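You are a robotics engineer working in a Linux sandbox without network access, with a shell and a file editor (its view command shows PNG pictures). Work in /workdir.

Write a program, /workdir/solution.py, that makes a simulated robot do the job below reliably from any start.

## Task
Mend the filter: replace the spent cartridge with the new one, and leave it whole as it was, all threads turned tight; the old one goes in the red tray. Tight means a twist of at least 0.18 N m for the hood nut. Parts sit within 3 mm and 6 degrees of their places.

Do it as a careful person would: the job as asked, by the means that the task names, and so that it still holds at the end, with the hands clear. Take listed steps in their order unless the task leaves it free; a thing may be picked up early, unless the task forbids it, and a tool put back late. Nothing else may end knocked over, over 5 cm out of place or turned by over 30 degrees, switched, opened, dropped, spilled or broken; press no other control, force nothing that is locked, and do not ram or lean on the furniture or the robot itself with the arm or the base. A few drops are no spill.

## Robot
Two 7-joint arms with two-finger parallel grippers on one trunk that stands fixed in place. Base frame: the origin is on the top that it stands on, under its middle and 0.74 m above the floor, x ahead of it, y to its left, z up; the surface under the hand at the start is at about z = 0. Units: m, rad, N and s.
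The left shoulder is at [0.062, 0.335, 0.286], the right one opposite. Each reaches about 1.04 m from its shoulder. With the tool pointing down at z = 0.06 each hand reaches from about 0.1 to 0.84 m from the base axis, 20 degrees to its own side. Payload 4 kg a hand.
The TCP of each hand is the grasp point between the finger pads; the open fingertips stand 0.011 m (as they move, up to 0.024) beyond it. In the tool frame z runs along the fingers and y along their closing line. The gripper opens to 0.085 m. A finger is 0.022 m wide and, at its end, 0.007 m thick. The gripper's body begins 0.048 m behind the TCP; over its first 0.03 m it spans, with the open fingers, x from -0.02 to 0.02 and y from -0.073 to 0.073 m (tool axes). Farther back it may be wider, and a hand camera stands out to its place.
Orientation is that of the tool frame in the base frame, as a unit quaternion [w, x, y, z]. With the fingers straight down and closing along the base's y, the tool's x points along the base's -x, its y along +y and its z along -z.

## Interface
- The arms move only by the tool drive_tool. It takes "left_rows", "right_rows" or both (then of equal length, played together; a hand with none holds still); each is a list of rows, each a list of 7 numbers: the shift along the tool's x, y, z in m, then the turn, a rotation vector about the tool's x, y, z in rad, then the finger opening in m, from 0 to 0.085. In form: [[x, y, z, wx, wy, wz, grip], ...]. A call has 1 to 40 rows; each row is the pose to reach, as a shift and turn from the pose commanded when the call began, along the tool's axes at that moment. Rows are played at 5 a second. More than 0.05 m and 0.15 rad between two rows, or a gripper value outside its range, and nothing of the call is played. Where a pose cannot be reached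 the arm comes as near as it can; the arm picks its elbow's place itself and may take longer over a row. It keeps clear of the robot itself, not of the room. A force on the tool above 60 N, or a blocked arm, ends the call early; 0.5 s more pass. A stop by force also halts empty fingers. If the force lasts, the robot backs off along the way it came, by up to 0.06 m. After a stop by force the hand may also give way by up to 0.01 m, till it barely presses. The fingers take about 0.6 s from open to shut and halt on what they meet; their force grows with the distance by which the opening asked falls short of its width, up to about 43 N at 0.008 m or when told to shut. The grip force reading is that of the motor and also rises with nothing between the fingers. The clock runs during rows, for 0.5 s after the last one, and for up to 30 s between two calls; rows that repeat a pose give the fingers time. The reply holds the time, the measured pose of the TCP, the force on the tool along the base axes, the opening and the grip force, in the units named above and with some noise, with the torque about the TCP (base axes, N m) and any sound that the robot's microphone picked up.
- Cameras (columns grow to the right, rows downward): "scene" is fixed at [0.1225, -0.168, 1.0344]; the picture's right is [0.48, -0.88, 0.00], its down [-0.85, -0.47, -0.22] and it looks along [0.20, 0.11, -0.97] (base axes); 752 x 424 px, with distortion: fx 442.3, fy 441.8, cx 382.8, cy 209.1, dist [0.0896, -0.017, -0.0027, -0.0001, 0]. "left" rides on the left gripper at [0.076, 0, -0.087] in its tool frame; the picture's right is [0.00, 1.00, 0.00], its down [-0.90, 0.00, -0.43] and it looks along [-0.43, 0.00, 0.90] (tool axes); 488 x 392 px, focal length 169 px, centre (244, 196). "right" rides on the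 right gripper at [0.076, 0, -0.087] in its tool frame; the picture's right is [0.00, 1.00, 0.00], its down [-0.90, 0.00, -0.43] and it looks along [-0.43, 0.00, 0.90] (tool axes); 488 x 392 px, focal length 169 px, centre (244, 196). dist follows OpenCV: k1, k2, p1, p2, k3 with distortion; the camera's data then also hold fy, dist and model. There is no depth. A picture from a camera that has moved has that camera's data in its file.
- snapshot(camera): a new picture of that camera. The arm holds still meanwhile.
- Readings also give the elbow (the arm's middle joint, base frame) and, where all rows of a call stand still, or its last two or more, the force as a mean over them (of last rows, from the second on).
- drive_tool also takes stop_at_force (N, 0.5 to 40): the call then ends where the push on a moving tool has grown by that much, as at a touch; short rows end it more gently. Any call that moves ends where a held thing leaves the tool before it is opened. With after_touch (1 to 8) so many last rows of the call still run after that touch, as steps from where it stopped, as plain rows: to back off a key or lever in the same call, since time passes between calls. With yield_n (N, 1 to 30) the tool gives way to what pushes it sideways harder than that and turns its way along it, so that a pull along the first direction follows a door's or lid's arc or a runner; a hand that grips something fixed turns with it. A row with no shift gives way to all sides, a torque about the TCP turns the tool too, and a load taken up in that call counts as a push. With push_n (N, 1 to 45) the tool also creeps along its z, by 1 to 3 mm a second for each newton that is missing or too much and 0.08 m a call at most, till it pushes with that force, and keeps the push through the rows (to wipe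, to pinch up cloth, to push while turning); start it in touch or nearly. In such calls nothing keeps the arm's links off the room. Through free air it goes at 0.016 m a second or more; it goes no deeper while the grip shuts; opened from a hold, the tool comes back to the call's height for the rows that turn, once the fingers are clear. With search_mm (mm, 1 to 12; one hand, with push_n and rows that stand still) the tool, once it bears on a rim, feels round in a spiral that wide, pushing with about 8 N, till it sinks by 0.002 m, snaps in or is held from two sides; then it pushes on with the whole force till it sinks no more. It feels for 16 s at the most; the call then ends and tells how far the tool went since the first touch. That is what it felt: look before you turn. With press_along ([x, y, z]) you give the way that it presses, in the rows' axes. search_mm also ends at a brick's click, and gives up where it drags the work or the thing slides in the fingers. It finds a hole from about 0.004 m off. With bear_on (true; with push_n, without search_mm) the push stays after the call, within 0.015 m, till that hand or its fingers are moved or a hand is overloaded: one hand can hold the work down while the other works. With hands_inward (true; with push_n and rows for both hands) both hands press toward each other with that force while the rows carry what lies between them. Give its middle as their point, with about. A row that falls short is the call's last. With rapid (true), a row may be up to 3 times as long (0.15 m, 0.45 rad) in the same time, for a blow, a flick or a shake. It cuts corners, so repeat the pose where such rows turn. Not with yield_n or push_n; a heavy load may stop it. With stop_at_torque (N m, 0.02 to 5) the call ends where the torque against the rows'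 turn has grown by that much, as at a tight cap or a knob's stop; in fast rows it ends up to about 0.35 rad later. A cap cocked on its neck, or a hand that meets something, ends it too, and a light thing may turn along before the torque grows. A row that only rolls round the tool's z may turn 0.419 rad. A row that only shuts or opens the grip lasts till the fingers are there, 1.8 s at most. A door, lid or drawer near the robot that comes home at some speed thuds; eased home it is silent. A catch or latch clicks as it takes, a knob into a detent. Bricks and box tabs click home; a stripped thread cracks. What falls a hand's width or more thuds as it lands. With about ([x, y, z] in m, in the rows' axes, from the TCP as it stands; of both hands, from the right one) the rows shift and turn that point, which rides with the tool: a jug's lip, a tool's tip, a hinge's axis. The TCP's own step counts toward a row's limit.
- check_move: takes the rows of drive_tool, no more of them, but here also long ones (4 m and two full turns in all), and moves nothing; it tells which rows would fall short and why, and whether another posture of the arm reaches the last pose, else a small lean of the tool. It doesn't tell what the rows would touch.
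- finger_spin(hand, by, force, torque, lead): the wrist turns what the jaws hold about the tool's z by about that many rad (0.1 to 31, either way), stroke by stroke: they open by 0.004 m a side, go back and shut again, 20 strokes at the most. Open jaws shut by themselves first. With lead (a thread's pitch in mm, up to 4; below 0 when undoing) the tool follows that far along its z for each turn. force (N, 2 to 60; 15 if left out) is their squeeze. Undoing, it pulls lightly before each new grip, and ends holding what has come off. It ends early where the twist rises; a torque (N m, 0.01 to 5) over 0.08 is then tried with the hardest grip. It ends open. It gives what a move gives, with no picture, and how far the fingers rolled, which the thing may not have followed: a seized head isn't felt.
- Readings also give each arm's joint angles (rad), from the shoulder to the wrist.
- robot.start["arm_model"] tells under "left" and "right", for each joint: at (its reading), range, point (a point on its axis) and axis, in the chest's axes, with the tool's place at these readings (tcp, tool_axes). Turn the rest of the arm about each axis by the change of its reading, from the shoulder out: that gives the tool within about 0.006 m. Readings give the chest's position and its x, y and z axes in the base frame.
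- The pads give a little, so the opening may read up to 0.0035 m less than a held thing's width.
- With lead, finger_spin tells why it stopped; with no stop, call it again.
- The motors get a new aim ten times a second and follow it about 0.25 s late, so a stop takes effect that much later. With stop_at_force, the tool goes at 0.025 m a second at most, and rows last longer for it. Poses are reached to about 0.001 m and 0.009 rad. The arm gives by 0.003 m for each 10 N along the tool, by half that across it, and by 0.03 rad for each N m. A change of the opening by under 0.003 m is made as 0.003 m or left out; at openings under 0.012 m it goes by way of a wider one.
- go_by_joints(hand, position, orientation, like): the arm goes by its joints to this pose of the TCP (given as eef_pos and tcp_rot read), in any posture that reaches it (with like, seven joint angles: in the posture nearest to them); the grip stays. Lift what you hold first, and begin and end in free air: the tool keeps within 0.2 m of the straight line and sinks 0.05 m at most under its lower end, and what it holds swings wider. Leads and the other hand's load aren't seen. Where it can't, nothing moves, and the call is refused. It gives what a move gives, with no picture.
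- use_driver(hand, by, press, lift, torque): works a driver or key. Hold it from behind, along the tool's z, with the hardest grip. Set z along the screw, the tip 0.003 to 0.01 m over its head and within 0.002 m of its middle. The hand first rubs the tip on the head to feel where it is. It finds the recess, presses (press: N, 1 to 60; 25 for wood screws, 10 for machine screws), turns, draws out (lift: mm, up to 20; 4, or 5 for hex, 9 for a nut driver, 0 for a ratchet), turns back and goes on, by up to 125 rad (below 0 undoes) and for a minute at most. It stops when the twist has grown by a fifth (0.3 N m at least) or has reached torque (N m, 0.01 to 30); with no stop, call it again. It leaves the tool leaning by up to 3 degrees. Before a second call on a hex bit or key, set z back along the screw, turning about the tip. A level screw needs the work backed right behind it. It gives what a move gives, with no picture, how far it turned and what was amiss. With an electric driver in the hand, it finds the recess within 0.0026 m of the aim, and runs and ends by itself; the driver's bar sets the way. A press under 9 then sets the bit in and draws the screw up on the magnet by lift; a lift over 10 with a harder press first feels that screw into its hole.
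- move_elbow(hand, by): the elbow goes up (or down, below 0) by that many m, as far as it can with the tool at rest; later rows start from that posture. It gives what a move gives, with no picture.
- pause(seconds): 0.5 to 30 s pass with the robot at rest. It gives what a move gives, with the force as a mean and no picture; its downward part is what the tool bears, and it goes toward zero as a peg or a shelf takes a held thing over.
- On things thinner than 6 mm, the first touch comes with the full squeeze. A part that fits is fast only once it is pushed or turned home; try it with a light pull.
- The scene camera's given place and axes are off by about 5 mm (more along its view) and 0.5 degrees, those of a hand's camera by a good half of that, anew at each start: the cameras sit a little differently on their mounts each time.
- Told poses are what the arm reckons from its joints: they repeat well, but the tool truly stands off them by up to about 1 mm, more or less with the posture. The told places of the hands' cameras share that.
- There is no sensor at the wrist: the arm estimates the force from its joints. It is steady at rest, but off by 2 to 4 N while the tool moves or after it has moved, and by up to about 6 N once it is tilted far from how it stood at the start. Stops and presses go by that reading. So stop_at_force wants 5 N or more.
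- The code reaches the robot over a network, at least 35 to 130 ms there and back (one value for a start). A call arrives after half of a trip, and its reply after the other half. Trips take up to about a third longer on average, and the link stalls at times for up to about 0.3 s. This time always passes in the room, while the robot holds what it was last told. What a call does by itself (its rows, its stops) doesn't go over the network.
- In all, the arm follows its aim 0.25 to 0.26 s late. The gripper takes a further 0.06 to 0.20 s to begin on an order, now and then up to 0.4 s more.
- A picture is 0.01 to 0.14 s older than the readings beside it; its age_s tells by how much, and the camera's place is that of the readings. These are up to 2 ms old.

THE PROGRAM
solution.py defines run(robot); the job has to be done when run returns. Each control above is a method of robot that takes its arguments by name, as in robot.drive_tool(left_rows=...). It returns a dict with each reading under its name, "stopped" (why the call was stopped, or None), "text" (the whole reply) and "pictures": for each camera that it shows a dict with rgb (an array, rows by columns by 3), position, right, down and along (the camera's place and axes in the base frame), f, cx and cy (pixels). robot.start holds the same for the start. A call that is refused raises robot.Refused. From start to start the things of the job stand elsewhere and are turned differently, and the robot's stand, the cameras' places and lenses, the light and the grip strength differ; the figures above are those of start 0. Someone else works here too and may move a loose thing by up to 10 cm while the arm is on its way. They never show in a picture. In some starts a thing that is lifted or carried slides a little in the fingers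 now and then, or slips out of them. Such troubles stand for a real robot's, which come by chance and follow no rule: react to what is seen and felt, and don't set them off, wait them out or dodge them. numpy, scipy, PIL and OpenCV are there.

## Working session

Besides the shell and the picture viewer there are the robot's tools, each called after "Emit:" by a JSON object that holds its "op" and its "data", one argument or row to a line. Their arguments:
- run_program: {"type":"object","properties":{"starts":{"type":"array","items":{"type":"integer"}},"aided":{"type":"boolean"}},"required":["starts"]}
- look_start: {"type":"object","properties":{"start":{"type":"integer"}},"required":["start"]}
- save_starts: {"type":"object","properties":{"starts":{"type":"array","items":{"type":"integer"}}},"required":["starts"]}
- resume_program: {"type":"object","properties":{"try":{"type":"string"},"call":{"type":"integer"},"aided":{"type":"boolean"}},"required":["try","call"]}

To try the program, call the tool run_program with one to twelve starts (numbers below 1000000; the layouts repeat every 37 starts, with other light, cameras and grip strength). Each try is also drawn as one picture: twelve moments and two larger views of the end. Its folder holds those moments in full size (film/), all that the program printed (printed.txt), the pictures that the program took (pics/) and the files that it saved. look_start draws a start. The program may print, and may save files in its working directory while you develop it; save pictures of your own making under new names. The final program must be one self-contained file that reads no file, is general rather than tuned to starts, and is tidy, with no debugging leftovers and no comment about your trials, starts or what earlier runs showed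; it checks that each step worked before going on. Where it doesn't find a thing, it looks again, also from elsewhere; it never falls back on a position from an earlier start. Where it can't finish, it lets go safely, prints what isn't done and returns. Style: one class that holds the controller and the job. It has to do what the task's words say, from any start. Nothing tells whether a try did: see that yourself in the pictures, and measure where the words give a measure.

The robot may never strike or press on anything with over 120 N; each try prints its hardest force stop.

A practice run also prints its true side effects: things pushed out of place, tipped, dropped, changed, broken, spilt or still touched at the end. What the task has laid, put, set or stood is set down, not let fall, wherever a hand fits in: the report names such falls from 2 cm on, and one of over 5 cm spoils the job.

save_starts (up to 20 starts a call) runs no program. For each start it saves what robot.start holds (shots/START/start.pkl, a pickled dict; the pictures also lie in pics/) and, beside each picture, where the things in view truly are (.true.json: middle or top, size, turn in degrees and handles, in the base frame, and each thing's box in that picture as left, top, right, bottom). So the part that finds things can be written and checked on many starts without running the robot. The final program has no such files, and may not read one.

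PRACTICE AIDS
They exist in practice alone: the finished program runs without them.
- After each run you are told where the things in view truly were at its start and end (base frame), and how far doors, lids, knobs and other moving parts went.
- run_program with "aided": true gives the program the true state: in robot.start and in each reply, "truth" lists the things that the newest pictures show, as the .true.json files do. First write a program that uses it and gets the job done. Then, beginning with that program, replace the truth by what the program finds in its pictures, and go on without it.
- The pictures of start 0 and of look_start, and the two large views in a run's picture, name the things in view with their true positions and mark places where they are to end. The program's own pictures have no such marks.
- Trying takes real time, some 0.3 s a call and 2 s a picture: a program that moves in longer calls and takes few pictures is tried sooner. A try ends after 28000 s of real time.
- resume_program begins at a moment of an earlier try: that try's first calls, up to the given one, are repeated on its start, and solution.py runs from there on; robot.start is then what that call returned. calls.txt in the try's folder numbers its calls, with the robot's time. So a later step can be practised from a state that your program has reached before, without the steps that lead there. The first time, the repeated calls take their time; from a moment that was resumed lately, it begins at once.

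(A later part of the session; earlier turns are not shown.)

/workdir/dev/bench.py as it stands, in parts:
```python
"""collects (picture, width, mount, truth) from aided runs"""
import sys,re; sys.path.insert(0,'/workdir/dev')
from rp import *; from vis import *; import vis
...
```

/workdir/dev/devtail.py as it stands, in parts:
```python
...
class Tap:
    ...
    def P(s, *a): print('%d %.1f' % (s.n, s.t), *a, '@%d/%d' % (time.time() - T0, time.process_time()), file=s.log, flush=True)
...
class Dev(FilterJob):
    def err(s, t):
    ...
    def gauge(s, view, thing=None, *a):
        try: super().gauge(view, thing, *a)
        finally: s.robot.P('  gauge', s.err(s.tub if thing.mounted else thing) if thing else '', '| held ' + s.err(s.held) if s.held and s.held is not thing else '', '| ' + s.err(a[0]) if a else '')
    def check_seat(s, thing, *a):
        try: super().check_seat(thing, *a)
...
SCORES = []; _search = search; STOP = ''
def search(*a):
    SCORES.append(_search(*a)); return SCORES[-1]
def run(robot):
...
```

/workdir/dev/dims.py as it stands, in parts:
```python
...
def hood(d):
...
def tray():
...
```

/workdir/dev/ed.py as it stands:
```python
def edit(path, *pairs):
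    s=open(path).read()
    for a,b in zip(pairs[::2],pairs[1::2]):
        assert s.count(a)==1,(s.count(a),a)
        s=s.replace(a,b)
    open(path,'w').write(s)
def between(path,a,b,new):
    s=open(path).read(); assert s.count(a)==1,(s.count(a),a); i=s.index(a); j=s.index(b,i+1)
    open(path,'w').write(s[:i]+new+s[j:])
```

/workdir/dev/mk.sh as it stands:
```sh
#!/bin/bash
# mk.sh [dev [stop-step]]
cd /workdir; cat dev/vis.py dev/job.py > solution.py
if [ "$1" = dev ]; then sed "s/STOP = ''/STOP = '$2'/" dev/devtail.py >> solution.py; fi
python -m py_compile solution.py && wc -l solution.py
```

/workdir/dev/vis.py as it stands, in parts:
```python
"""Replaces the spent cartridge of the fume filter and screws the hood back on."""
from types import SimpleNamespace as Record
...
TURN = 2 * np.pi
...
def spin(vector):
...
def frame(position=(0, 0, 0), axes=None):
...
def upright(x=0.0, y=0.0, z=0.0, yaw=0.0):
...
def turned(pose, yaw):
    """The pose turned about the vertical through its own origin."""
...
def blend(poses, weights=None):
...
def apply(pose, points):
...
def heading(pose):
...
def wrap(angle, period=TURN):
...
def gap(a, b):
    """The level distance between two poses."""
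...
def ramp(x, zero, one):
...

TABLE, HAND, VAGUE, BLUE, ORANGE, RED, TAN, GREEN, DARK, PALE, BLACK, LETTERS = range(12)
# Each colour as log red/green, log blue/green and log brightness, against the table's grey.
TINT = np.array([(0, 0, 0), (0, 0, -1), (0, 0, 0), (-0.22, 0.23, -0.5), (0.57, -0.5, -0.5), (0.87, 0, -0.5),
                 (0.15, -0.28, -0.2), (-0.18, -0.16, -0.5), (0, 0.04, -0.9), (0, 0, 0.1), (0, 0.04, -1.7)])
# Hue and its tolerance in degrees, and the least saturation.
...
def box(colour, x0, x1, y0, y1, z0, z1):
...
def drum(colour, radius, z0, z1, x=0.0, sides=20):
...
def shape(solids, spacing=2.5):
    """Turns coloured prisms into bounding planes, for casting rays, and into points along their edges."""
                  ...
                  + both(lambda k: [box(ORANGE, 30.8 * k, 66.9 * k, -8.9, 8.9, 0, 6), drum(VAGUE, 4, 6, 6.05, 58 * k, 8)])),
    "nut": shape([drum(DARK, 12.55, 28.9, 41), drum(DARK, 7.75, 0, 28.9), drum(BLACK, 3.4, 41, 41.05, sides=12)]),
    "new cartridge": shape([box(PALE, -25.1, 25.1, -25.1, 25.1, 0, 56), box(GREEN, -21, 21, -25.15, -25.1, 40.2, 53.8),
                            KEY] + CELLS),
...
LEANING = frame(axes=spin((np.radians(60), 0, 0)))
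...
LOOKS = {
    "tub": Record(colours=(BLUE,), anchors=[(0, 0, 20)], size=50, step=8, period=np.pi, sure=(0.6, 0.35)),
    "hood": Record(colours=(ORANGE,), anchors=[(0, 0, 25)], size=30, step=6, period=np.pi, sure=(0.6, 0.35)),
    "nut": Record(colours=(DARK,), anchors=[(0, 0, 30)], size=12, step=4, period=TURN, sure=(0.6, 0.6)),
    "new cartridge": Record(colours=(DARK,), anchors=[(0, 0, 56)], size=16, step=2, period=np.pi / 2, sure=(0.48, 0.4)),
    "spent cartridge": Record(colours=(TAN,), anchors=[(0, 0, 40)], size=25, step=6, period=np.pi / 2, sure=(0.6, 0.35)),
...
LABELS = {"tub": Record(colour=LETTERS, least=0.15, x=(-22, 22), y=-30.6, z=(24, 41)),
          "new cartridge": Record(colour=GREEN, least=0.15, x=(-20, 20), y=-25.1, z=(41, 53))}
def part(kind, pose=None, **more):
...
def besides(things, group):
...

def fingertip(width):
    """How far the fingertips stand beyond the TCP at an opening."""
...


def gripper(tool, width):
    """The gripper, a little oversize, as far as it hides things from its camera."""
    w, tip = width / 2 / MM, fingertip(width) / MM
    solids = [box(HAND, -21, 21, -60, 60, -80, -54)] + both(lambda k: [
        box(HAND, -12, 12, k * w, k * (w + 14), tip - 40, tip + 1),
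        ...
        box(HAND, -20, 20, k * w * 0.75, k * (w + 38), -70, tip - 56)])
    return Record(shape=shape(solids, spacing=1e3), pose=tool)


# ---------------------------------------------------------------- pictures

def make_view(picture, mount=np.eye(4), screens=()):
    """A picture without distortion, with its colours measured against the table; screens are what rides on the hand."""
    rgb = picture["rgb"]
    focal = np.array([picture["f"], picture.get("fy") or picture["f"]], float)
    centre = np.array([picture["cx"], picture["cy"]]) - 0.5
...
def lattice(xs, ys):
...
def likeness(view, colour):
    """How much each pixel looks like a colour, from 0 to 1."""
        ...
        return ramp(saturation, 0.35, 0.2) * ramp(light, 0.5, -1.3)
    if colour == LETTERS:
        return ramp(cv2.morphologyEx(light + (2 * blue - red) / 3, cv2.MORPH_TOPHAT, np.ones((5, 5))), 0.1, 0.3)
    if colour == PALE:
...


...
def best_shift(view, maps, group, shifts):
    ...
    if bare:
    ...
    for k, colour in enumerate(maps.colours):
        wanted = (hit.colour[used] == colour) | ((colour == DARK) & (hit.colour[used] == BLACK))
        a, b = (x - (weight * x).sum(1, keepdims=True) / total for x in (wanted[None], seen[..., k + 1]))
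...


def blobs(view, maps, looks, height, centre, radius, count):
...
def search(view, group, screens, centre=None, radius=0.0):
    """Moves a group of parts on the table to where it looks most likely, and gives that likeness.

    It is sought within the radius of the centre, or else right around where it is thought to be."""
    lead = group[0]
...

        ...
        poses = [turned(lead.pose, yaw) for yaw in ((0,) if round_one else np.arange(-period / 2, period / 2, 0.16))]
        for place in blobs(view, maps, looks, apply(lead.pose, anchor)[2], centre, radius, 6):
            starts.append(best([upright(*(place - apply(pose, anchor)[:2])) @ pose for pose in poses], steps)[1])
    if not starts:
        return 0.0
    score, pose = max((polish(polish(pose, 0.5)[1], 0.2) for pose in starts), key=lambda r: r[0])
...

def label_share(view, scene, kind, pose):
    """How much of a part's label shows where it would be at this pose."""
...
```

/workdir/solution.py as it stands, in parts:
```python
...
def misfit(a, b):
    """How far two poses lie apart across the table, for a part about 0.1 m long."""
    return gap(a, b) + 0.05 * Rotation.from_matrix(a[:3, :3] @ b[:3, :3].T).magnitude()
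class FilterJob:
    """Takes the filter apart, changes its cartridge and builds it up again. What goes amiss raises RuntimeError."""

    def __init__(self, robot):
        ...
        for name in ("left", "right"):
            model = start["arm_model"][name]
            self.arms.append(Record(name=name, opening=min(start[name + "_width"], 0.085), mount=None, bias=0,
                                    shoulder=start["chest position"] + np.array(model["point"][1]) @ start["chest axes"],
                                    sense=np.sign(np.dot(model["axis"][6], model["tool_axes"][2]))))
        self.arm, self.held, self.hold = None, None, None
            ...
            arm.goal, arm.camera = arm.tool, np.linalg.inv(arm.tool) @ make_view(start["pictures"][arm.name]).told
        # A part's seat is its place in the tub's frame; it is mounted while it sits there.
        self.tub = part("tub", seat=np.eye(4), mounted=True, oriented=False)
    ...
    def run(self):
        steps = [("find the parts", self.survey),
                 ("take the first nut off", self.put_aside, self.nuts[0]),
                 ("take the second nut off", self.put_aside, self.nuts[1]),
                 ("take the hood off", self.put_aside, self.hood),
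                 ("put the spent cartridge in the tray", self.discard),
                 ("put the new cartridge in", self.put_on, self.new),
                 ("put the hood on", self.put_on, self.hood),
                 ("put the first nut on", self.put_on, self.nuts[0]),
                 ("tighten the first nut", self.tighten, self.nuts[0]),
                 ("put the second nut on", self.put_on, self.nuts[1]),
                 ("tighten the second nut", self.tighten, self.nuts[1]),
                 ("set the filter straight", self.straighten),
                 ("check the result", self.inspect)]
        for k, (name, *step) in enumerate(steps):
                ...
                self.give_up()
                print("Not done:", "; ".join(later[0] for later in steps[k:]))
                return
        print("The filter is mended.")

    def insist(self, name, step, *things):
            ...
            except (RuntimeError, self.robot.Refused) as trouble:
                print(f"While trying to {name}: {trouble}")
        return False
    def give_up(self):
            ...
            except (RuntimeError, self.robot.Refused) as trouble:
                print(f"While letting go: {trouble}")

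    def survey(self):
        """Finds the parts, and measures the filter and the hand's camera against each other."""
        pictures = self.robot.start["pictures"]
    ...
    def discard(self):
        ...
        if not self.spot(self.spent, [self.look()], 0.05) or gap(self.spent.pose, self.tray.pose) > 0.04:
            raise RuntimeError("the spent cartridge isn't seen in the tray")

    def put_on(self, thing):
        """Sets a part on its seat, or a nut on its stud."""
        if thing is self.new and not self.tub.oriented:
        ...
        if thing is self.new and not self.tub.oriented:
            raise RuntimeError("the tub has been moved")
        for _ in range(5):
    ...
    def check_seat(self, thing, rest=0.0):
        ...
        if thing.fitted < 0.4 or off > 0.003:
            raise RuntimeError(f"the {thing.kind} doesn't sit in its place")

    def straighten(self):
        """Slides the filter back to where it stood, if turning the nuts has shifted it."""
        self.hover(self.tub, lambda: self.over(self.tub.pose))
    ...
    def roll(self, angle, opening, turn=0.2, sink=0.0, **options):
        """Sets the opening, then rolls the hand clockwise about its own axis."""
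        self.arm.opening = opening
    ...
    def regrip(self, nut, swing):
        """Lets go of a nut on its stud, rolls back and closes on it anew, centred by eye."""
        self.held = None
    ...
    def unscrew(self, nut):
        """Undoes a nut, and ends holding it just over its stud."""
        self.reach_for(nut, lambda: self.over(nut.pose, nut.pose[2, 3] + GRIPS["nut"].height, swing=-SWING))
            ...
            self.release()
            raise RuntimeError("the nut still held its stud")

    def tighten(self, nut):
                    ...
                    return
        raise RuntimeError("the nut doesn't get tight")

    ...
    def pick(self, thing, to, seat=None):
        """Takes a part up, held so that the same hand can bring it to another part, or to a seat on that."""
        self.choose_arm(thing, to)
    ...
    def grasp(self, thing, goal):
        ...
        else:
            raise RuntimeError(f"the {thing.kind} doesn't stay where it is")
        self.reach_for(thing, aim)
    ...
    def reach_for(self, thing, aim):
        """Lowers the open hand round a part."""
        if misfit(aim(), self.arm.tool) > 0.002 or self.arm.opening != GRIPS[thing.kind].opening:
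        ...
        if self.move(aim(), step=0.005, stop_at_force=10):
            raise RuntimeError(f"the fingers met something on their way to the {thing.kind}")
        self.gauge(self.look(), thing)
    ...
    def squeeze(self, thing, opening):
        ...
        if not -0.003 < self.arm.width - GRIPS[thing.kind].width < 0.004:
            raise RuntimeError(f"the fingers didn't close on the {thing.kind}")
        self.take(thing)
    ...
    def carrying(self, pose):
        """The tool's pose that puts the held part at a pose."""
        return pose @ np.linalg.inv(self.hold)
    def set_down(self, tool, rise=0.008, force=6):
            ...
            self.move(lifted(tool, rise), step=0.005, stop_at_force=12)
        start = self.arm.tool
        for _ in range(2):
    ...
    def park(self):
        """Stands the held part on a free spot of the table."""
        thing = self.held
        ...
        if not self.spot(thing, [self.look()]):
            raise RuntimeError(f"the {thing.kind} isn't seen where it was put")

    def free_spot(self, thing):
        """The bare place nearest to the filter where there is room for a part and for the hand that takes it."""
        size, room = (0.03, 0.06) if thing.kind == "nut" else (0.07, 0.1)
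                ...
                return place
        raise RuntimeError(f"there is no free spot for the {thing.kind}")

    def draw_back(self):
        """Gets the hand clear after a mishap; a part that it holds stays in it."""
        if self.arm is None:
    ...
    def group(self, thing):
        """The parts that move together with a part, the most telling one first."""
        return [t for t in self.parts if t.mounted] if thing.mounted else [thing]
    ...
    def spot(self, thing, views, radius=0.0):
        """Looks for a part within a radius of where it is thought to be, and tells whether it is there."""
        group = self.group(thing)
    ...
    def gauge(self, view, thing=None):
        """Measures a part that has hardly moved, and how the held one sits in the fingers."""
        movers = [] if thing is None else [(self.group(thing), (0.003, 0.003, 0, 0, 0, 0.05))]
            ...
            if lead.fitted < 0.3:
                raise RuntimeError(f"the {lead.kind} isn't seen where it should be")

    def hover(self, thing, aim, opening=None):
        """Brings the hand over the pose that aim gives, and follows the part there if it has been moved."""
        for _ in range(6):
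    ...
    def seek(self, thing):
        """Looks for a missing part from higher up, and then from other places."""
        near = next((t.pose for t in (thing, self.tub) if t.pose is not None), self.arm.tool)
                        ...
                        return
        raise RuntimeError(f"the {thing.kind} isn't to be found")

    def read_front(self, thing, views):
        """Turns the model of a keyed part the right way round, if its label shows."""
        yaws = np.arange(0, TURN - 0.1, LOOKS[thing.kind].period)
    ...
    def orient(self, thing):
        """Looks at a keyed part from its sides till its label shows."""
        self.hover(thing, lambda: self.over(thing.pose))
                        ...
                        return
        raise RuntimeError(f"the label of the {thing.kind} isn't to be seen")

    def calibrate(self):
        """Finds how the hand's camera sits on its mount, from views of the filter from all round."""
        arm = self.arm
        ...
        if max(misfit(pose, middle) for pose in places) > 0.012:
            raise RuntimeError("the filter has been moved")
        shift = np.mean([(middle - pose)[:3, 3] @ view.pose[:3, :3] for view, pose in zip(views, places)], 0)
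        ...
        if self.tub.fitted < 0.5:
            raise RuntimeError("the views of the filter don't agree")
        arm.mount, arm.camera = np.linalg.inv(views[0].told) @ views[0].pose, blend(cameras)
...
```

```bash
cd /workdir; cat > /tmp/e2.py <<'E'
import sys; sys.path.insert(0,'/workdir/dev')
from ed import *
V='/workdir/dev/vis.py'; J='/workdir/dev/job.py'
edit(V,'DARK, PALE, BLACK, LETTERS = range(12)','DARK, GREY, PALE, BLACK, LETTERS = range(13)',
'(0, 0.04, -0.9), (0, 0, 0.1),','(0, 0.04, -0.9), (0, 0.04, -0.9), (0, 0, 0.1),\n                ',
'drum(DARK, 12.55, 28.9, 41), drum(DARK, 7.75','drum(GREY, 12.55, 28.9, 41), drum(GREY, 7.75',
'"nut": Record(colours=(DARK,)','"nut": Record(colours=(GREY,)',
'((colour == DARK) & (hit.colour[used] == BLACK))','((colour == GREY) & (hit.colour[used] == BLACK))',
'''    if colour == LETTERS:
''','''    if colour == GREY:
        return ramp(saturation, 0.35, 0.2) * ramp(cv2.morphologyEx(light, cv2.MORPH_BLACKHAT, np.ones((45, 45))), 0.1, 0.45)
    if colour == LETTERS:
''',
'''def fingertip(''','''def place(group, pose):
    """Moves a group of parts as one, so that the first of them is at a pose."""
    motion = pose @ np.linalg.inv(group[0].pose)
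    for thing in group:
        thing.pose = motion @ thing.pose


def fingertip(''',
'''    solids = [box(HAND, -21, 21, -60, 60, -80, -54)] + both''','''    solids = [box(HAND, -21, 21, -60, 60, -80, -54), box(HAND, 45, 100, -25, 25, -130, -66)] + both''',
'''"""The gripper, a little oversize, as far as it hides things from its camera."""''','''"""The gripper and its camera, a little oversize."""''',
'''    return Record(shape=shape(solids, spacing=1e3), pose=tool)
''','''    return Record(shape=shape(solids, spacing=1e3), pose=tool)


def clearance(thing, points):
    """About how far the nearest of some points is from a thing; below 0 where one is inside."""
    body = thing.shape
    beyond = apply(np.linalg.inv(thing.pose), points) @ body.normals.T - body.offsets
    return np.maximum.reduceat(beyond, body.first, 1).min()
''',
'''    """Moves a group of parts on the table to where it looks most likely, and gives that likeness.

    It is sought within the radius of the centre, or else right around where it is thought to be."""''',
'''    """The likeliest poses on the table for the first of a group of parts, each with its likeness.

    It is sought within the radius of the centre, or else right around where it is thought to be."""''')
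between(V,'    if not starts:\n','def label_share','''    found = sorted((polish(polish(pose, 0.5)[1], 0.2) for pose in starts), key=lambda r: -r[0])[:3]
    return found + ([best([lead.pose], np.zeros((1, 2)))] if centre is None else [])


''')
s=open(V).read().replace('for place in blobs(view, maps, looks, apply(lead.pose, anchor)[2], centre, radius, 6):\n            starts.append(best([upright(*(place -','for blob in blobs(view, maps, looks, apply(lead.pose, anchor)[2], centre, radius, 6):\n            starts.append(best([upright(*(blob -'); open(V,'w').write(s)
E
python /tmp/e2.py
cat > dev/job.py <<'E'


# ---------------------------------------------------------------- the robot and its job

DOWN = frame(axes=np.diag([1.0, -1.0, -1.0]))
ASIDE = frame((0.045, 0, 0))            # from here, the camera has a free view of what was under the hand
WRIST, NEAR, FAR = 0.31, 0.26, 0.72     # the wrist's distance from the TCP, and its limits from the shoulder
SWING = 0.75 * np.pi                    # how far the hand rolls to either side; at 0 its camera points outward
HOVER = 0.14                            # the empty hand clears everything at this height
LEVEL = (0.01, 0.01, 0, 0, 0, 0.1)      # how a part that stands on the table may be off
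PITCH, THREAD = 0.001, 0.006            # the thread's pitch, and how far a nut runs on it
TIGHT, MARGIN = 0.18, 0.07              # the twist that counts as tight, and how much more is asked for
BEARING = 15                            # the push on a nut that keeps the filter from turning along
# How each part is taken: the TCP's height over its foot, the opening before, the width between the jaws,
# and how far it goes down over its studs or into the tub.
GRIPS = {"nut": Record(height=0.0505, opening=0.038, width=0.024, entry=0.008),
         "hood": Record(height=0.026, opening=0.08, width=0.062, entry=0.02),
         "new cartridge": Record(height=0.061, opening=0.072, width=0.05, entry=0.038),
         "spent cartridge": Record(height=0.061, opening=0.072, width=0.05, entry=0.038)}


def above(pose, height):
    return frame((*pose[:2, 3], height), pose[:3, :3])


def lifted(pose, rise):
    return above(pose, pose[2, 3] + rise)


def levelled(pose, height=0.0):
    return upright(*pose[:2, 3], height, heading(pose))


def misfit(a, b):
    """How far two poses lie apart across the table, for a part about 0.1 m long."""
    return gap(a, b) + 0.05 * Rotation.from_matrix(a[:3, :3] @ b[:3, :3].T).magnitude()


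class FilterJob:
    """Takes the filter apart, changes its cartridge and builds it up again. What goes amiss raises RuntimeError."""

    def __init__(self, robot):
        self.robot = robot
        start = robot.start
        self.arms = []
        for name in ("left", "right"):
            model = start["arm_model"][name]
            self.arms.append(Record(name=name, opening=min(start[name + "_width"], 0.085), mount=None, bias=np.zeros(3),
                                    shoulder=start["chest position"] + np.array(model["point"][1]) @ start["chest axes"],
                                    sense=np.sign(np.dot(model["axis"][6], model["tool_axes"][2]))))
        self.arm, self.held, self.hold = None, None, None
        self.note(start)
        for arm in self.arms:
            arm.goal, arm.camera = arm.tool, np.linalg.inv(arm.tool) @ make_view(start["pictures"][arm.name]).told
        # A part's seat is its place in the tub's frame; it is mounted while it sits there.
        self.tub = part("tub", seat=np.eye(4), mounted=True, oriented=False)
        self.hood = part("hood", seat=upright(z=0.046), mounted=True)
        self.nuts = [part("nut", seat=upright(x, 0, 0.052), mounted=True) for x in (0.058, -0.058)]
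        self.spent = part("spent cartridge", seat=upright(z=0.008), mounted=True)
        self.new = part("new cartridge", seat=upright(z=0.008), mounted=False, oriented=False)
        self.tray = part("tray", mounted=False)
        self.leaflet = part("leaflet", mounted=False)
        self.parts = [self.hood, self.tub, *self.nuts, self.spent, self.new, self.tray, self.leaflet]
        self.surveyed, self.bad_spots, self.home = [], [], None

    # ------------------------------------------------------------ the job

    def run(self):
        steps = [("find the parts", self.survey),
                 ("take the first nut off", self.put_aside, self.nuts[0]),
                 ("take the second nut off", self.put_aside, self.nuts[1]),
                 ("take the hood off", self.put_aside, self.hood),
                 ("put the spent cartridge in the tray", self.discard),
                 ("put the new cartridge in", self.put_on, self.new),
                 ("put the hood on", self.put_on, self.hood),
                 ("put the first nut on", self.put_on, self.nuts[0]),
                 ("tighten the first nut", self.tighten, self.nuts[0]),
                 ("put the second nut on", self.put_on, self.nuts[1]),
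                 ("tighten the second nut", self.tighten, self.nuts[1]),
                 ("set the filter straight", self.straighten),
                 ("check the result", self.inspect)]
        for k, (name, *step) in enumerate(steps):
            if not self.insist(name, *step):
                self.give_up()
                print("Not done:", "; ".join(later[0] for later in steps[k:]))
                return
        print("The filter is mended.")

    def insist(self, name, step, *things):
        for attempt in range(5):
            try:
                if attempt:
                    self.draw_back()
                step(*things)
                return True
            except (RuntimeError, self.robot.Refused) as trouble:
                print(f"While trying to {name}: {trouble}")
        return False

    def give_up(self):
        for step in (self.draw_back, self.park):
            try:
                step()
            except (RuntimeError, self.robot.Refused) as trouble:
                print(f"While letting go: {trouble}")

    def survey(self):
        """Finds the parts, and measures the filter and the hand's camera against each other."""
        pictures = self.robot.start["pictures"]
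        self.surveyed = [make_view(pictures["scene"])] + [
            make_view(pictures[arm.name], screens=[gripper(arm.tool, arm.width)]) for arm in self.arms]
        for thing in (self.leaflet, self.tub, self.tray, self.new):
            if thing.pose is None:
                self.spot(thing, self.surveyed, 0.8)
        self.choose_arm(self.tub, self.tray, self.new)
        for thing in (self.tray, self.new):
            if thing.pose is None and not self.spot(thing, self.surveyed[3:], 0.8):
                self.seek(thing)
        self.choose_arm(self.tub, self.tray, self.new)

    def put_aside(self, thing):
        if thing.mounted or self.held is not thing and not self.stands(thing):
            self.pick(thing, self.tub)
        self.park()

    def stands(self, thing):
        self.hover(thing, lambda: self.over(thing.pose))
        return True

    def discard(self):
        if self.held is not self.spent:
            self.pick(self.spent, self.tray)

        def goal():
            out = self.tray.pose[:2, 3] - self.arm.shoulder[:2]
            reach = np.linalg.norm(out)
            shift = np.clip(np.clip(reach, NEAR, FAR - 0.03) - reach, -0.017, 0.017) * out / reach
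            return upright(*shift, 0.004) @ self.tray.pose

        def aim():
            return self.handiest([self.carrying(turned(goal(), k * TURN / 4)) for k in range(4)])

        self.hover(self.tray, aim)
        self.set_down(self.leaned(aim()))
        self.release()
        if not self.spot(self.spent, [self.look()], 0.05) or gap(self.spent.pose, self.tray.pose) > 0.04:
            raise RuntimeError("the spent cartridge isn't seen in the tray")

    def put_on(self, thing):
        """Sets a part on its seat, or a nut on its stud."""
        if thing is self.new and not self.tub.oriented:
            self.orient(self.tub)
        if self.held is not thing:
            self.pick(thing, self.tub, thing.seat)
        rest, entry = THREAD if thing.kind == "nut" else 0, GRIPS[thing.kind].entry

        def aim():
            seat = lifted(self.tub.pose @ thing.seat, rest)
            if thing.kind != "nut":
                return self.carrying(seat)
            across = heading(seat) + TURN / 4 + heading(self.hold)
            return self.handiest([self.carrying(upright(*seat[:3, 3], across + k * np.pi)) for k in (0, 1)])

        self.hover(self.tub, lambda: aim() @ ASIDE)
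        if thing is self.new and not self.tub.oriented:
            raise RuntimeError("the tub has been moved")
        self.travel(aim())
        for k in range(6):
            self.move(lifted(aim(), entry + 0.004), step=0.012)
            self.gauge(self.look(), self.tub, 0.003)
            probe = frame(spin((0, 0, 2.4 * k)) @ (0.0006 * (k > 1), 0, 0)) @ aim()
            self.move(lifted(probe, entry + 0.003))
            if self.bear_down(probe):
                break
            self.move(lifted(self.arm.tool, 0.005), step=0.003)
        else:
            raise RuntimeError(f"the {thing.kind} doesn't go into its place")
        thing.mounted, self.held = True, None
        thing.pose = lifted(self.tub.pose @ thing.seat, rest)
        self.release()
        self.check_seat(thing)

    def check_seat(self, thing):
        view = self.look()
        if not self.spot(self.tub, [view]):
            view = self.hover(self.tub, lambda: self.over(self.tub.pose))
        seat = thing.pose
        fit([view], self.scene(), [([thing], (0.002, 0.002, 0.002, 0.02, 0.02, 0.05))])
        off = np.linalg.norm(thing.pose[:3, 3] - seat[:3, 3])
        thing.pose = seat
        if thing.fitted < 0.4 or off > 0.003:
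            raise RuntimeError(f"the {thing.kind} doesn't sit in its place")

    def straighten(self):
        """Slides the filter back to where it stood, if turning the nuts has shifted it."""
        self.hover(self.tub, lambda: self.over(self.tub.pose))
        if misfit(self.tub.pose, self.home) > 0.02:
            self.grasp(self.hood, self.home @ self.hood.seat)
            hold = np.linalg.inv(self.arm.tool) @ self.tub.pose
            self.move(self.home @ np.linalg.inv(hold), step=0.006, turn=0.05, stop_at_force=15)
            place(self.group(self.tub), levelled(self.arm.tool @ hold) @ self.hood.seat)
            self.release()
            self.home = self.tub.pose

    def inspect(self):
        self.hover(self.tub, lambda: self.handiest([self.over(self.tub.pose, yaw=heading(self.tub.pose) + k * TURN / 4)
                                                    for k in (-1, 1)]))
        for thing in (self.hood, *self.nuts):
            self.check_seat(thing)
        self.move(above(self.arm.tool, 0.22))

    # ------------------------------------------------------------ the nuts

    def roll(self, angle, opening, turn=0.4, sink=0.0, **options):
        """Sets the opening, then rolls the hand clockwise about its own axis."""
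        first = int(opening == self.arm.opening and angle != 0)
        self.arm.opening = opening
        shares = np.linspace(0, 1, int(np.ceil(abs(angle) / turn)) + 1)[first:]
        if self.drive([frame((0, 0, sink * t), spin((0, 0, angle * t))) for t in shares], **options):
            raise RuntimeError("the hand was stopped while it rolled")

    def rise(self, nut):
        return nut.pose[2, 3] - nut.seat[2, 3]

    def round_nut(self, nut, swing):
        return self.over(nut.pose, nut.pose[2, 3] + GRIPS["nut"].height, swing=swing)

    def regrip(self, nut, swing):
        """Lets go of a nut on its stud, rolls back and closes on it anew, centred by eye."""
        if abs(self.swing() - swing) > 0.1:
            self.roll(self.swing() - swing, GRIPS["nut"].opening)
            self.gauge(self.look(), self.tub)
            self.move(self.round_nut(nut, swing))
        self.squeeze(nut, 0.021)

    def stroke(self, nut, angle, **options):
        """Turns the gripped nut along its thread."""
        sink = PITCH * angle / TURN
        nut.pose = above(nut.pose, nut.seat[2, 3] + np.clip(self.rise(nut) - sink, 0, THREAD))
        self.roll(angle, self.arm.opening, sink=sink, **{"turn": 0.3, **options})

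    def unscrew(self, nut):
        """Undoes a nut, and ends holding it just over its stud."""
        self.reach_for(nut, lambda: self.round_nut(nut, -SWING))
        if self.rise(nut) < 0.0001:
            self.squeeze(nut, 0.0)
            self.stroke(nut, -0.8, turn=0.1, push_n=BEARING)
        for _ in range(int((THREAD - self.rise(nut)) / PITCH * np.pi / SWING) + 2):
            self.regrip(nut, -SWING)
            self.stroke(nut, -2 * SWING)
        self.take(nut)
        self.move(lifted(self.arm.goal, 0.012), step=0.004)
        group = self.group(self.tub)
        before = group[0].pose
        fit([self.look()], self.scene(), [(group, (0.004, 0.004, 0.004, 0.05, 0.05, 0.05))], (6, 4, 3, 2, 1.5))
        rise = (self.tub.pose @ nut.seat)[2, 3] - nut.seat[2, 3]
        place(group, before)
        if rise > 0.004:
            self.move(lifted(self.arm.goal, -0.012), step=0.003)
            nut.mounted, nut.pose = True, lifted(self.tub.pose @ nut.seat, THREAD - PITCH)
            self.release()
            raise RuntimeError("the nut still held its stud")

    def tighten(self, nut):
        """Runs a nut down, then bears on it and turns it in small steps till the twist is enough."""
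        self.reach_for(nut, lambda: self.round_nut(nut, SWING))
        while self.rise(nut) > 1.2 * PITCH:
            self.regrip(nut, SWING)
            self.stroke(nut, 2 * SWING)
        readings, slides = [], 0
        for _ in range(8):
            self.regrip(nut, SWING)
            self.roll(0, 0.0)
            while self.swing() > -SWING:
                before = heading(self.tub.pose)
                self.stroke(nut, 0.21, turn=0.07, push_n=BEARING)
                readings.append(self.arm.twist)
                if not self.spot(self.tub, [self.look()]):
                    raise RuntimeError("the filter isn't seen under the hand")
                slid = wrap(before - heading(self.tub.pose)) > 0.04
                slides += slid
                if slid or readings[-1] - np.percentile(readings, 40) > TIGHT + MARGIN:
                    break
            # The reading has an offset that stays while the arm is at rest: what drops as the fingers open is the twist.
            self.roll(0, GRIPS["nut"].opening)
            twist = readings[-1] - self.arm.twist
            # Pressed on the table like this, the filter itself turns only under a twist well above the one asked for.
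            if twist > TIGHT + MARGIN or slides > 1:
                print(f"A nut is tight; the twist on it read {twist:.2f} N m.")
                nut.pose = self.tub.pose @ nut.seat
                self.release()
                return
        raise RuntimeError("the nut doesn't get tight")

    # ------------------------------------------------------------ taking and leaving parts

    def pick(self, thing, to, seat=None):
        """Takes a part up, held so that the same hand can bring it to another part, or to a seat on that."""
        self.choose_arm(thing, to)
        if thing.kind == "nut" and thing.mounted:
            self.unscrew(thing)
        else:
            self.grasp(thing, None if seat is None or thing.kind == "nut" else to.pose @ seat)
            self.take(thing)
        self.move(above(self.arm.goal, self.safe_height()), step=0.012)

    def grasp(self, thing, goal):
        grip = GRIPS[thing.kind]

        def aim():
            yaws = np.arange(0, TURN - 0.1, min(LOOKS[thing.kind].period, TURN / 16 if thing.kind == "nut" else TURN))
            holds = [upright(z=grip.height, yaw=yaw) @ DOWN for yaw in yaws]
            ends = [thing.pose] + ([] if goal is None else [goal])
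            return self.leaned(thing.pose @ min(holds, key=lambda hold: max(self.strain(end @ hold) for end in ends)
                                                + self.crowding(thing.pose @ hold, thing)))

        for _ in range(3):
            if thing is self.new and not thing.oriented:
                self.orient(thing)
            self.hover(thing, aim, grip.opening)
            if thing is not self.new or thing.oriented:
                break
        else:
            raise RuntimeError(f"the {thing.kind} doesn't stay where it is")
        hold = np.linalg.inv(thing.pose) @ aim()
        self.reach_for(thing, lambda: thing.pose @ hold)
        self.squeeze(thing, grip.width - 0.008)
        self.gauge(self.look(), thing)

    def reach_for(self, thing, aim):
        """Lowers the open hand round a part."""
        if misfit(aim(), self.arm.tool) > 0.02 or self.arm.opening != GRIPS[thing.kind].opening:
            self.hover(thing, aim, GRIPS[thing.kind].opening)
        if misfit(aim(), self.arm.tool) > 0.002:
            self.move(above(aim(), self.arm.tool[2, 3]))
        if self.feel(aim(), 0.005, 10):
            raise RuntimeError(f"the fingers met something on their way to the {thing.kind}")
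        self.gauge(self.look(), thing)
        self.move(aim())

    def squeeze(self, thing, opening):
        self.roll(0, opening)
        if not -0.0025 < self.arm.width - GRIPS[thing.kind].width < 0.004:
            raise RuntimeError(f"the fingers didn't close on the {thing.kind}")

    def take(self, thing):
        self.held, self.hold, thing.mounted = thing, np.linalg.inv(self.arm.tool) @ thing.pose, False

    def carrying(self, pose):
        """The tool's pose that puts the held part at a pose."""
        return pose @ np.linalg.inv(self.hold)

    def bear_down(self, tool):
        """Lowers the held part till it bears, and tells whether that was at the given pose of the tool."""
        for _ in range(3):
            height = self.arm.tool[2, 3]
            if not self.move(lifted(tool, -0.007), step=0.002, stop_at_force=7):
                return False
            if self.arm.tool[2, 3] < tool[2, 3] + 0.0025:
                return True
            if self.arm.tool[2, 3] > height - 0.006:
                return False
        return False

    def set_down(self, tool):
        self.move(above(tool, self.arm.tool[2, 3]))
        if self.feel(lifted(tool, 0.008), 0.005, 10) or not self.bear_down(tool):
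            raise RuntimeError(f"the {self.held.kind} didn't come to stand where it should")

    def release(self):
        self.held = None
        if self.arm.opening < self.arm.width - 0.001:
            self.roll(0, min(self.arm.width + 0.016, 0.085))
        self.move(above(self.arm.tool, max(self.arm.tool[2, 3], HOVER)), step=0.015)

    def park(self):
        """Stands the held part on a free spot of the table."""
        thing = self.held
        if thing is None:
            return
        spot = self.free_spot(thing)
        self.bad_spots.append(spot)

        def aim():
            return self.handiest([self.carrying(upright(*spot, 0, heading(thing.pose) + k * TURN / 12)) for k in range(12)])

        self.travel(aim())
        self.gauge(self.look())
        self.set_down(aim())
        self.release()
        thing.pose = levelled(thing.pose)
        if not self.spot(thing, [self.look()]):
            raise RuntimeError(f"the {thing.kind} isn't seen where it was put")

    def free_spot(self, thing):
        """The bare place nearest to the filter where there is room for a part and for the hand that takes it."""
        size, room = (0.03, 0.06) if thing.kind == "nut" else (0.07, 0.1)
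        span = np.arange(-0.45, 0.45, 0.005)
        places = lattice(span, span) + self.tub.pose[:2, 3]
        free = np.any([bare_table(view, places) for view in self.surveyed], 0)
        clear = cv2.distanceTransform(free.astype(np.uint8), cv2.DIST_L2, 5) * 0.005
        outlines = self.outlines([thing])[:, :2]
        idle = besides(self.arms, [self.arm])[0]
        for spot in sorted(places[clear > size], key=lambda p: np.linalg.norm(p - self.tub.pose[:2, 3])):
            if NEAR + 0.04 < np.linalg.norm(spot - self.arm.shoulder[:2]) < FAR - 0.05 \
                    and np.linalg.norm(outlines - spot, axis=1).min() > room \
                    and all(np.linalg.norm(spot - bad) > 0.04 for bad in self.bad_spots) \
                    and np.linalg.norm(spot - idle.tool[:2, 3]) > 0.25 and self.room(np.r_[spot, 0]) > 0.1:
                return spot
        raise RuntimeError(f"there is no free spot for the {thing.kind}")

    def draw_back(self):
        """Gets the hand clear after a mishap; a part that it holds stays in it."""
        if self.arm is not None and self.held is None:
            self.release()
        elif self.arm is not None:
            self.move(above(self.arm.tool, max(self.safe_height(), self.arm.tool[2, 3])), step=0.012)

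    # ------------------------------------------------------------ looking

    def scene(self):
        return [thing for thing in self.parts if thing.pose is not None]

    def outlines(self, group):
        """Points on the edges of all parts but some."""
        return np.vstack([apply(t.pose, t.shape.points[::3]) for t in besides(self.scene(), group)])

    def group(self, thing):
        """The parts that move together with a part, the most telling one first."""
        return [t for t in self.parts if t.mounted] if thing.mounted else [thing]

    def look(self):
        arm = self.arm
        picture = self.robot.snapshot(camera=arm.name)["pictures"][arm.name]
        view = make_view(picture, np.eye(4) if arm.mount is None else arm.mount)
        tool = view.told @ np.linalg.inv(arm.camera)
        shift = tool[:3, 3] - arm.tool[:3, 3]
        arm.tool, arm.goal, arm.bias = tool, frame(shift) @ arm.goal, arm.bias + shift
        view.screens = [gripper(arm.tool, arm.width)]
        if self.held is not None:
            self.held.pose = arm.tool @ self.hold
        return view

    def spot(self, thing, views, radius=0.0):
        """Looks for a part within a radius of where it is thought to be, and tells whether it is there."""
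        group = self.group(thing)
        lead, known = group[0], thing.pose is not None
        others = besides(self.scene(), group)
        for member in group if not known else ():
            member.pose = upright(0.45, 0.1) @ (LEANING if member is self.leaflet else member.seat if member.mounted else np.eye(4))
        spread = {"leaflet": (0.02, 0, 0, 0, 0, 0), "tray": (0,) * 6}.get(thing.kind, LEVEL)
        start = best = lead.pose
        record = 0.0
        for view in views:
            screens = view.screens + besides(others, [self.tray])
            for score, pose in search(view, group, screens, start[:2, 3] if radius else None, radius):
                if score >= LOOKS[lead.kind].sure[0]:
                    place(group, pose)
                    fit([view], others + group, [(group, spread)])
                    if lead.fitted >= LOOKS[lead.kind].sure[1] and score + lead.fitted > record:
                        record, best = score + lead.fitted, lead.pose
            place(group, start)
        place(group, best)
        for member in group:
            if not record and not known:
                member.pose = None
            elif record and (not known or gap(start, best) > 0.025):
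                member.oriented = False
                self.home = member.pose if member is self.tub else self.home
        return record > 0

    def gauge(self, view, thing=None, turn=0.05):
        """Measures a part that has hardly moved, and how the held one sits in the fingers."""
        movers = [] if thing is None else [(self.group(thing), (0.003, 0.003, 0, 0, 0, turn))]
        if self.held is not None:
            jaws = Record(shape=None, pose=self.arm.tool)
            movers.append(([jaws, self.held], (0.001, 0.0005, 0.001, 0.005, 0.02, 0.005)))
        if thing is self.tub and self.hood.mounted:
            movers.append(([self.hood], (0.0003, 0.0003, 0, 0, 0, 0.004)))
        fit([view], self.scene(), movers)
        if self.held is not None:
            self.take(self.held)
        for group, _ in movers:
            lead = next(t for t in group if t.shape is not None)
            if lead.fitted < 0.3:
                raise RuntimeError(f"the {lead.kind} isn't seen where it should be")

    def hover(self, thing, aim, opening=None):
        """Brings the hand over the pose that aim gives, and follows the part there if it has been moved."""
        for _ in range(6):
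            target = aim()
            self.travel(target, opening)
            view = self.look()
            if self.held is not None:
                self.gauge(view)
            if not (self.spot(thing, [view]) or self.spot(thing, [view], 0.14)):
                self.seek(thing)
            elif misfit(aim(), target) < 0.02:
                return view
        raise RuntimeError(f"the {thing.kind} doesn't stay where it is")

    def seek(self, thing):
        """Looks for a missing part from higher up, and then from other places."""
        near = next((t.pose for t in (thing, self.tub) if t.pose is not None), self.arm.tool)
        for turn in (0, 0.5, -0.5):
            out = spin((0, 0, turn)) @ (near[:3, 3] - self.arm.shoulder) * (1, 1, 0)
            middle = frame(self.arm.shoulder + out * np.clip(1, *np.array([0.33, 0.55]) / np.linalg.norm(out)))
            for swing in (0, 2.1, -2.1):
                tool = self.over(middle, 0.24, swing=swing)
                if self.strain(tool) < np.pi:
                    self.travel(tool, height=0.24)
                    views = [self.look(), make_view(self.robot.snapshot(camera="scene")["pictures"]["scene"])]
                    if self.spot(thing, views, 0.8 if thing.pose is None else 0.2 + 0.4 * abs(turn)):
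                        return
        raise RuntimeError(f"the {thing.kind} isn't to be found")

    def read_front(self, thing, views):
        """Turns the model of a keyed part the right way round, if its label shows."""
        yaws = np.arange(0, TURN - 0.1, LOOKS[thing.kind].period)
        shares = [max(label_share(view, self.scene(), thing.kind, turned(thing.pose, yaw)) for view in views) for yaw in yaws]
        if max(shares) > LABELS[thing.kind].least + sorted(shares)[-2]:
            yaw = yaws[np.argmax(shares)]
            if thing is self.tub:
                self.home = turned(self.home, yaw)
                for other in besides(self.parts, [thing, self.new, self.tray, self.leaflet]):
                    other.seat = upright(yaw=-yaw) @ other.seat
            thing.pose, thing.oriented = turned(thing.pose, yaw), True

    def orient(self, thing):
        """Looks at a keyed part from its sides till its label shows."""
        self.read_front(thing, [self.hover(thing, lambda: self.over(thing.pose) @ ASIDE)])
        tools = [self.over(thing.pose, yaw=heading(thing.pose) + (k + 0.5) * TURN / 4) @ ASIDE for k in range(4)]
        tools = sorted(tools, key=lambda tool: abs(self.swing(tool) - self.swing()))
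        for tool in tools + [turned(tool @ np.linalg.inv(ASIDE), TURN / 8) @ ASIDE for tool in tools]:
            if not thing.oriented and self.strain(tool) < 2.7:
                self.travel(tool)
                view = self.look()
                if self.spot(thing, [view]):
                    self.read_front(thing, [view])
        if not thing.oriented:
            raise RuntimeError(f"the label of the {thing.kind} isn't to be seen")

    def calibrate(self):
        """Finds how the hand's camera sits on its mount, from views of the filter from all round."""
        arm = self.arm
        if self.tub.pose is None:
            self.seek(self.tub)
        group, views, poses, cameras = self.group(self.tub), [], [], []
        for swing in np.linspace(1, -1, 4) * SWING * np.sign(self.swing()):
            views.append(self.hover(self.tub, lambda: self.over(self.tub.pose, swing=swing) @ ASIDE))
            poses.append(group[0].pose)
            cameras.append(np.linalg.inv(frame(-arm.bias) @ arm.tool) @ views[-1].told)
        middle = blend(poses)
        if max(misfit(pose, middle) for pose in poses) > 0.012:
            raise RuntimeError("the filter has been moved")
        shift = np.mean([(middle - pose)[:3, 3] @ view.pose[:3, :3] for view, pose in zip(views, poses)], 0)
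        for view in views:
            view.pose = view.told @ frame(shift)
        place(group, middle)
        fit(views, self.scene(), [(group, LEVEL), (views, (0.003,) * 3 + (0.006,) * 3)], (3, 2, 2, 1.5, 1.5))
        if self.tub.fitted < 0.45:
            raise RuntimeError("the views of the filter don't agree")
        arm.mount, arm.camera = np.linalg.inv(views[0].told) @ views[0].pose, blend(cameras)
        self.surveyed += views
        self.read_front(self.tub, views)

    # ------------------------------------------------------------ where the hands may go

E
sed -n '/    def choose_arm/,/    def handiest/p' dev/job_v1.py | head -n -1 >> dev/job.py
cat >> dev/job.py <<'E'
    def crowding(self, tool, thing):
        """More strain for a pose at which the hand, opened for a part, would come close to the other parts."""
        return 400 * max(0.006 - clearance(gripper(tool, GRIPS[thing.kind].opening), self.outlines(self.group(thing))), 0)

E
sed -n '/    def handiest/,/    # -* moving/p' dev/job_v1.py >> dev/job.py
cat >> dev/job.py <<'E'

    def note(self, reply):
        for arm in self.arms:
            turn = Rotation.from_quat(np.roll(reply[arm.name + "_tcp_rot"], -1))
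            arm.tool = frame(reply[arm.name + "_eef_pos"] + arm.bias, turn.as_matrix())
            arm.width, arm.roll = reply[arm.name + "_width"], arm.sense * reply[arm.name + "_joint angles"][6]
            arm.twist = reply[arm.name + "_wrist_torque"][2]
        if self.held is not None:
            self.held.pose = self.arm.tool @ self.hold

    def drive(self, poses, **options):
        """Plays poses that are given in the tool's frame, and tells why it was stopped, if it was."""
        arm = self.arm
        rows = [[*map(float, pose[:3, 3]), *map(float, turn), float(arm.opening)] for pose, turn in zip(poses, self.turns(poses))]
        reply = self.robot.drive_tool(**{arm.name + "_rows": rows}, **options)
        self.note(reply)
        # A move lands a little beside the commanded pose, and it is that which the next rows start from.
        goal = arm.goal @ poses[-1]
        reached = not reply["stopped"] and np.linalg.norm(goal[:3, 3] - arm.tool[:3, 3]) < 0.0015
        arm.goal = blend([goal, arm.tool], (0.7, 0.3)) if reached else arm.tool
        if self.held is not None and arm.width < GRIPS[self.held.kind].width - 0.0025:
            thing, self.held = self.held, None
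            thing.pose, thing.oriented = levelled(thing.pose), False
            raise RuntimeError(f"the {thing.kind} slipped out of the fingers")
        return reply["stopped"]

E
sed -n '/    @staticmethod/,/    def settle/p' dev/job_v1.py | head -n -1 | sed 's/start = self.arm.tool/start = self.arm.goal/' >> dev/job.py
cat >> dev/job.py <<'E'
    def feel(self, target, step, force):
        """Goes slowly to a pose, and tells whether something stands in the way; a stop that doesn't repeat is none."""
        for _ in range(4):
            before = self.arm.tool[:3, 3]
            if not self.move(target, step=step, stop_at_force=force):
                return False
            if np.linalg.norm(self.arm.tool[:3, 3] - before) < 0.003:
                break
        return True

E
sed -n '/    def travel/,$p' dev/job_v1.py >> dev/job.py
python - <<'E'
import sys; sys.path.insert(0,'/workdir/dev')
from ed import *
edit('/workdir/dev/devtail.py',"    SCORES.append(_search(*a)); return SCORES[-1]","    r = _search(*a); SCORES.append(max([x[0] for x in r] or [0])); return r",
", '| ' + s.err(a[0]) if a else '')",", ('| ' + s.err(s.hood)) if thing is s.tub and s.hood.mounted and s.held else '')",
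"    def check_seat(","""    def bear_down(s, tool):
        r = super().bear_down(tool); s.robot.P('  bear', r, s.held.kind, np.round((s.arm.tool - tool)[:3, 3] * 1e3, 1)); return r
    def check_seat(""")
E
dev/mk.sh dev; python -m pyflakes solution.py 2>&1 | head
```

```text
1258 solution.py
python3.13: No module named pyflakes
```

```bash
cd /workdir; python - <<'E'
import sys; sys.path.insert(0,'/workdir/dev')
from ed import *
between('/workdir/dev/job.py','    def put_aside','    def discard','''    def put_aside(self, thing):
        if thing.mounted:
            self.pick(thing, self.tub)
        elif self.held is not thing:
            self.hover(thing, lambda: self.over(thing.pose))
        self.park()

''')
E
dev/mk.sh dev; cat > dev/undef.py <<'E'
import ast,builtins,sys
src=open('/workdir/solution.py').read(); t=ast.parse(src)
names={n.id for n in ast.walk(t) if isinstance(n,ast.Name) and isinstance(n.ctx,ast.Store)}|{n.name for n in ast.walk(t) if isinstance(n,(ast.FunctionDef,ast.ClassDef))}|{a.arg for n in ast.walk(t) if isinstance(n,ast.arguments) for a in n.args+n.kwonlyargs+[x for x in(n.vararg,n.kwarg) if x]}|{(a.asname or a.name) for n in ast.walk(t) if isinstance(n,(ast.Import,ast.ImportFrom)) for a in n.names}|{n.name for n in ast.walk(t) if isinstance(n,ast.ExceptHandler)}|set(dir(builtins))
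used={n.id for n in ast.walk(t) if isinstance(n,ast.Name) and isinstance(n.ctx,ast.Load)}
print('undefined',used-names)
meth={n.name for c in t.body if isinstance(c,ast.ClassDef) for n in c.body if isinstance(n,ast.FunctionDef)}
A=[n for n in ast.walk(t) if isinstance(n,ast.Attribute) and isinstance(n.value,ast.Name) and n.value.id=='self']
print('undefined attr',{n.attr for n in A if isinstance(n.ctx,ast.Load)}-meth-{n.attr for n in A if isinstance(n.ctx,ast.Store)})
top={n.name for n in t.body if isinstance(n,ast.FunctionDef)}|{x.id for n in t.body if isinstance(n,ast.Assign) for x in ast.walk(n) if isinstance(x,ast.Name) and isinstance(x.ctx,ast.Store)}
print('unused',top-used, meth-{n.attr for n in ast.walk(t) if isinstance(n,ast.Attribute)})
print('long',[i+1 for i,l in enumerate(src.split('\n# ---- development')[0].split('\n')) if len(l)>130])
E
python dev/undef.py; df -h /workdir | tail -1; du -sh runs
```

```text
1256 solution.py
undefined set()
undefined attr set()
unused {'run'} {'__getattr__', '__init__'}
long [908]
/dev/vda        252G  2.7G   79G   4% /
1.2G	runs
```

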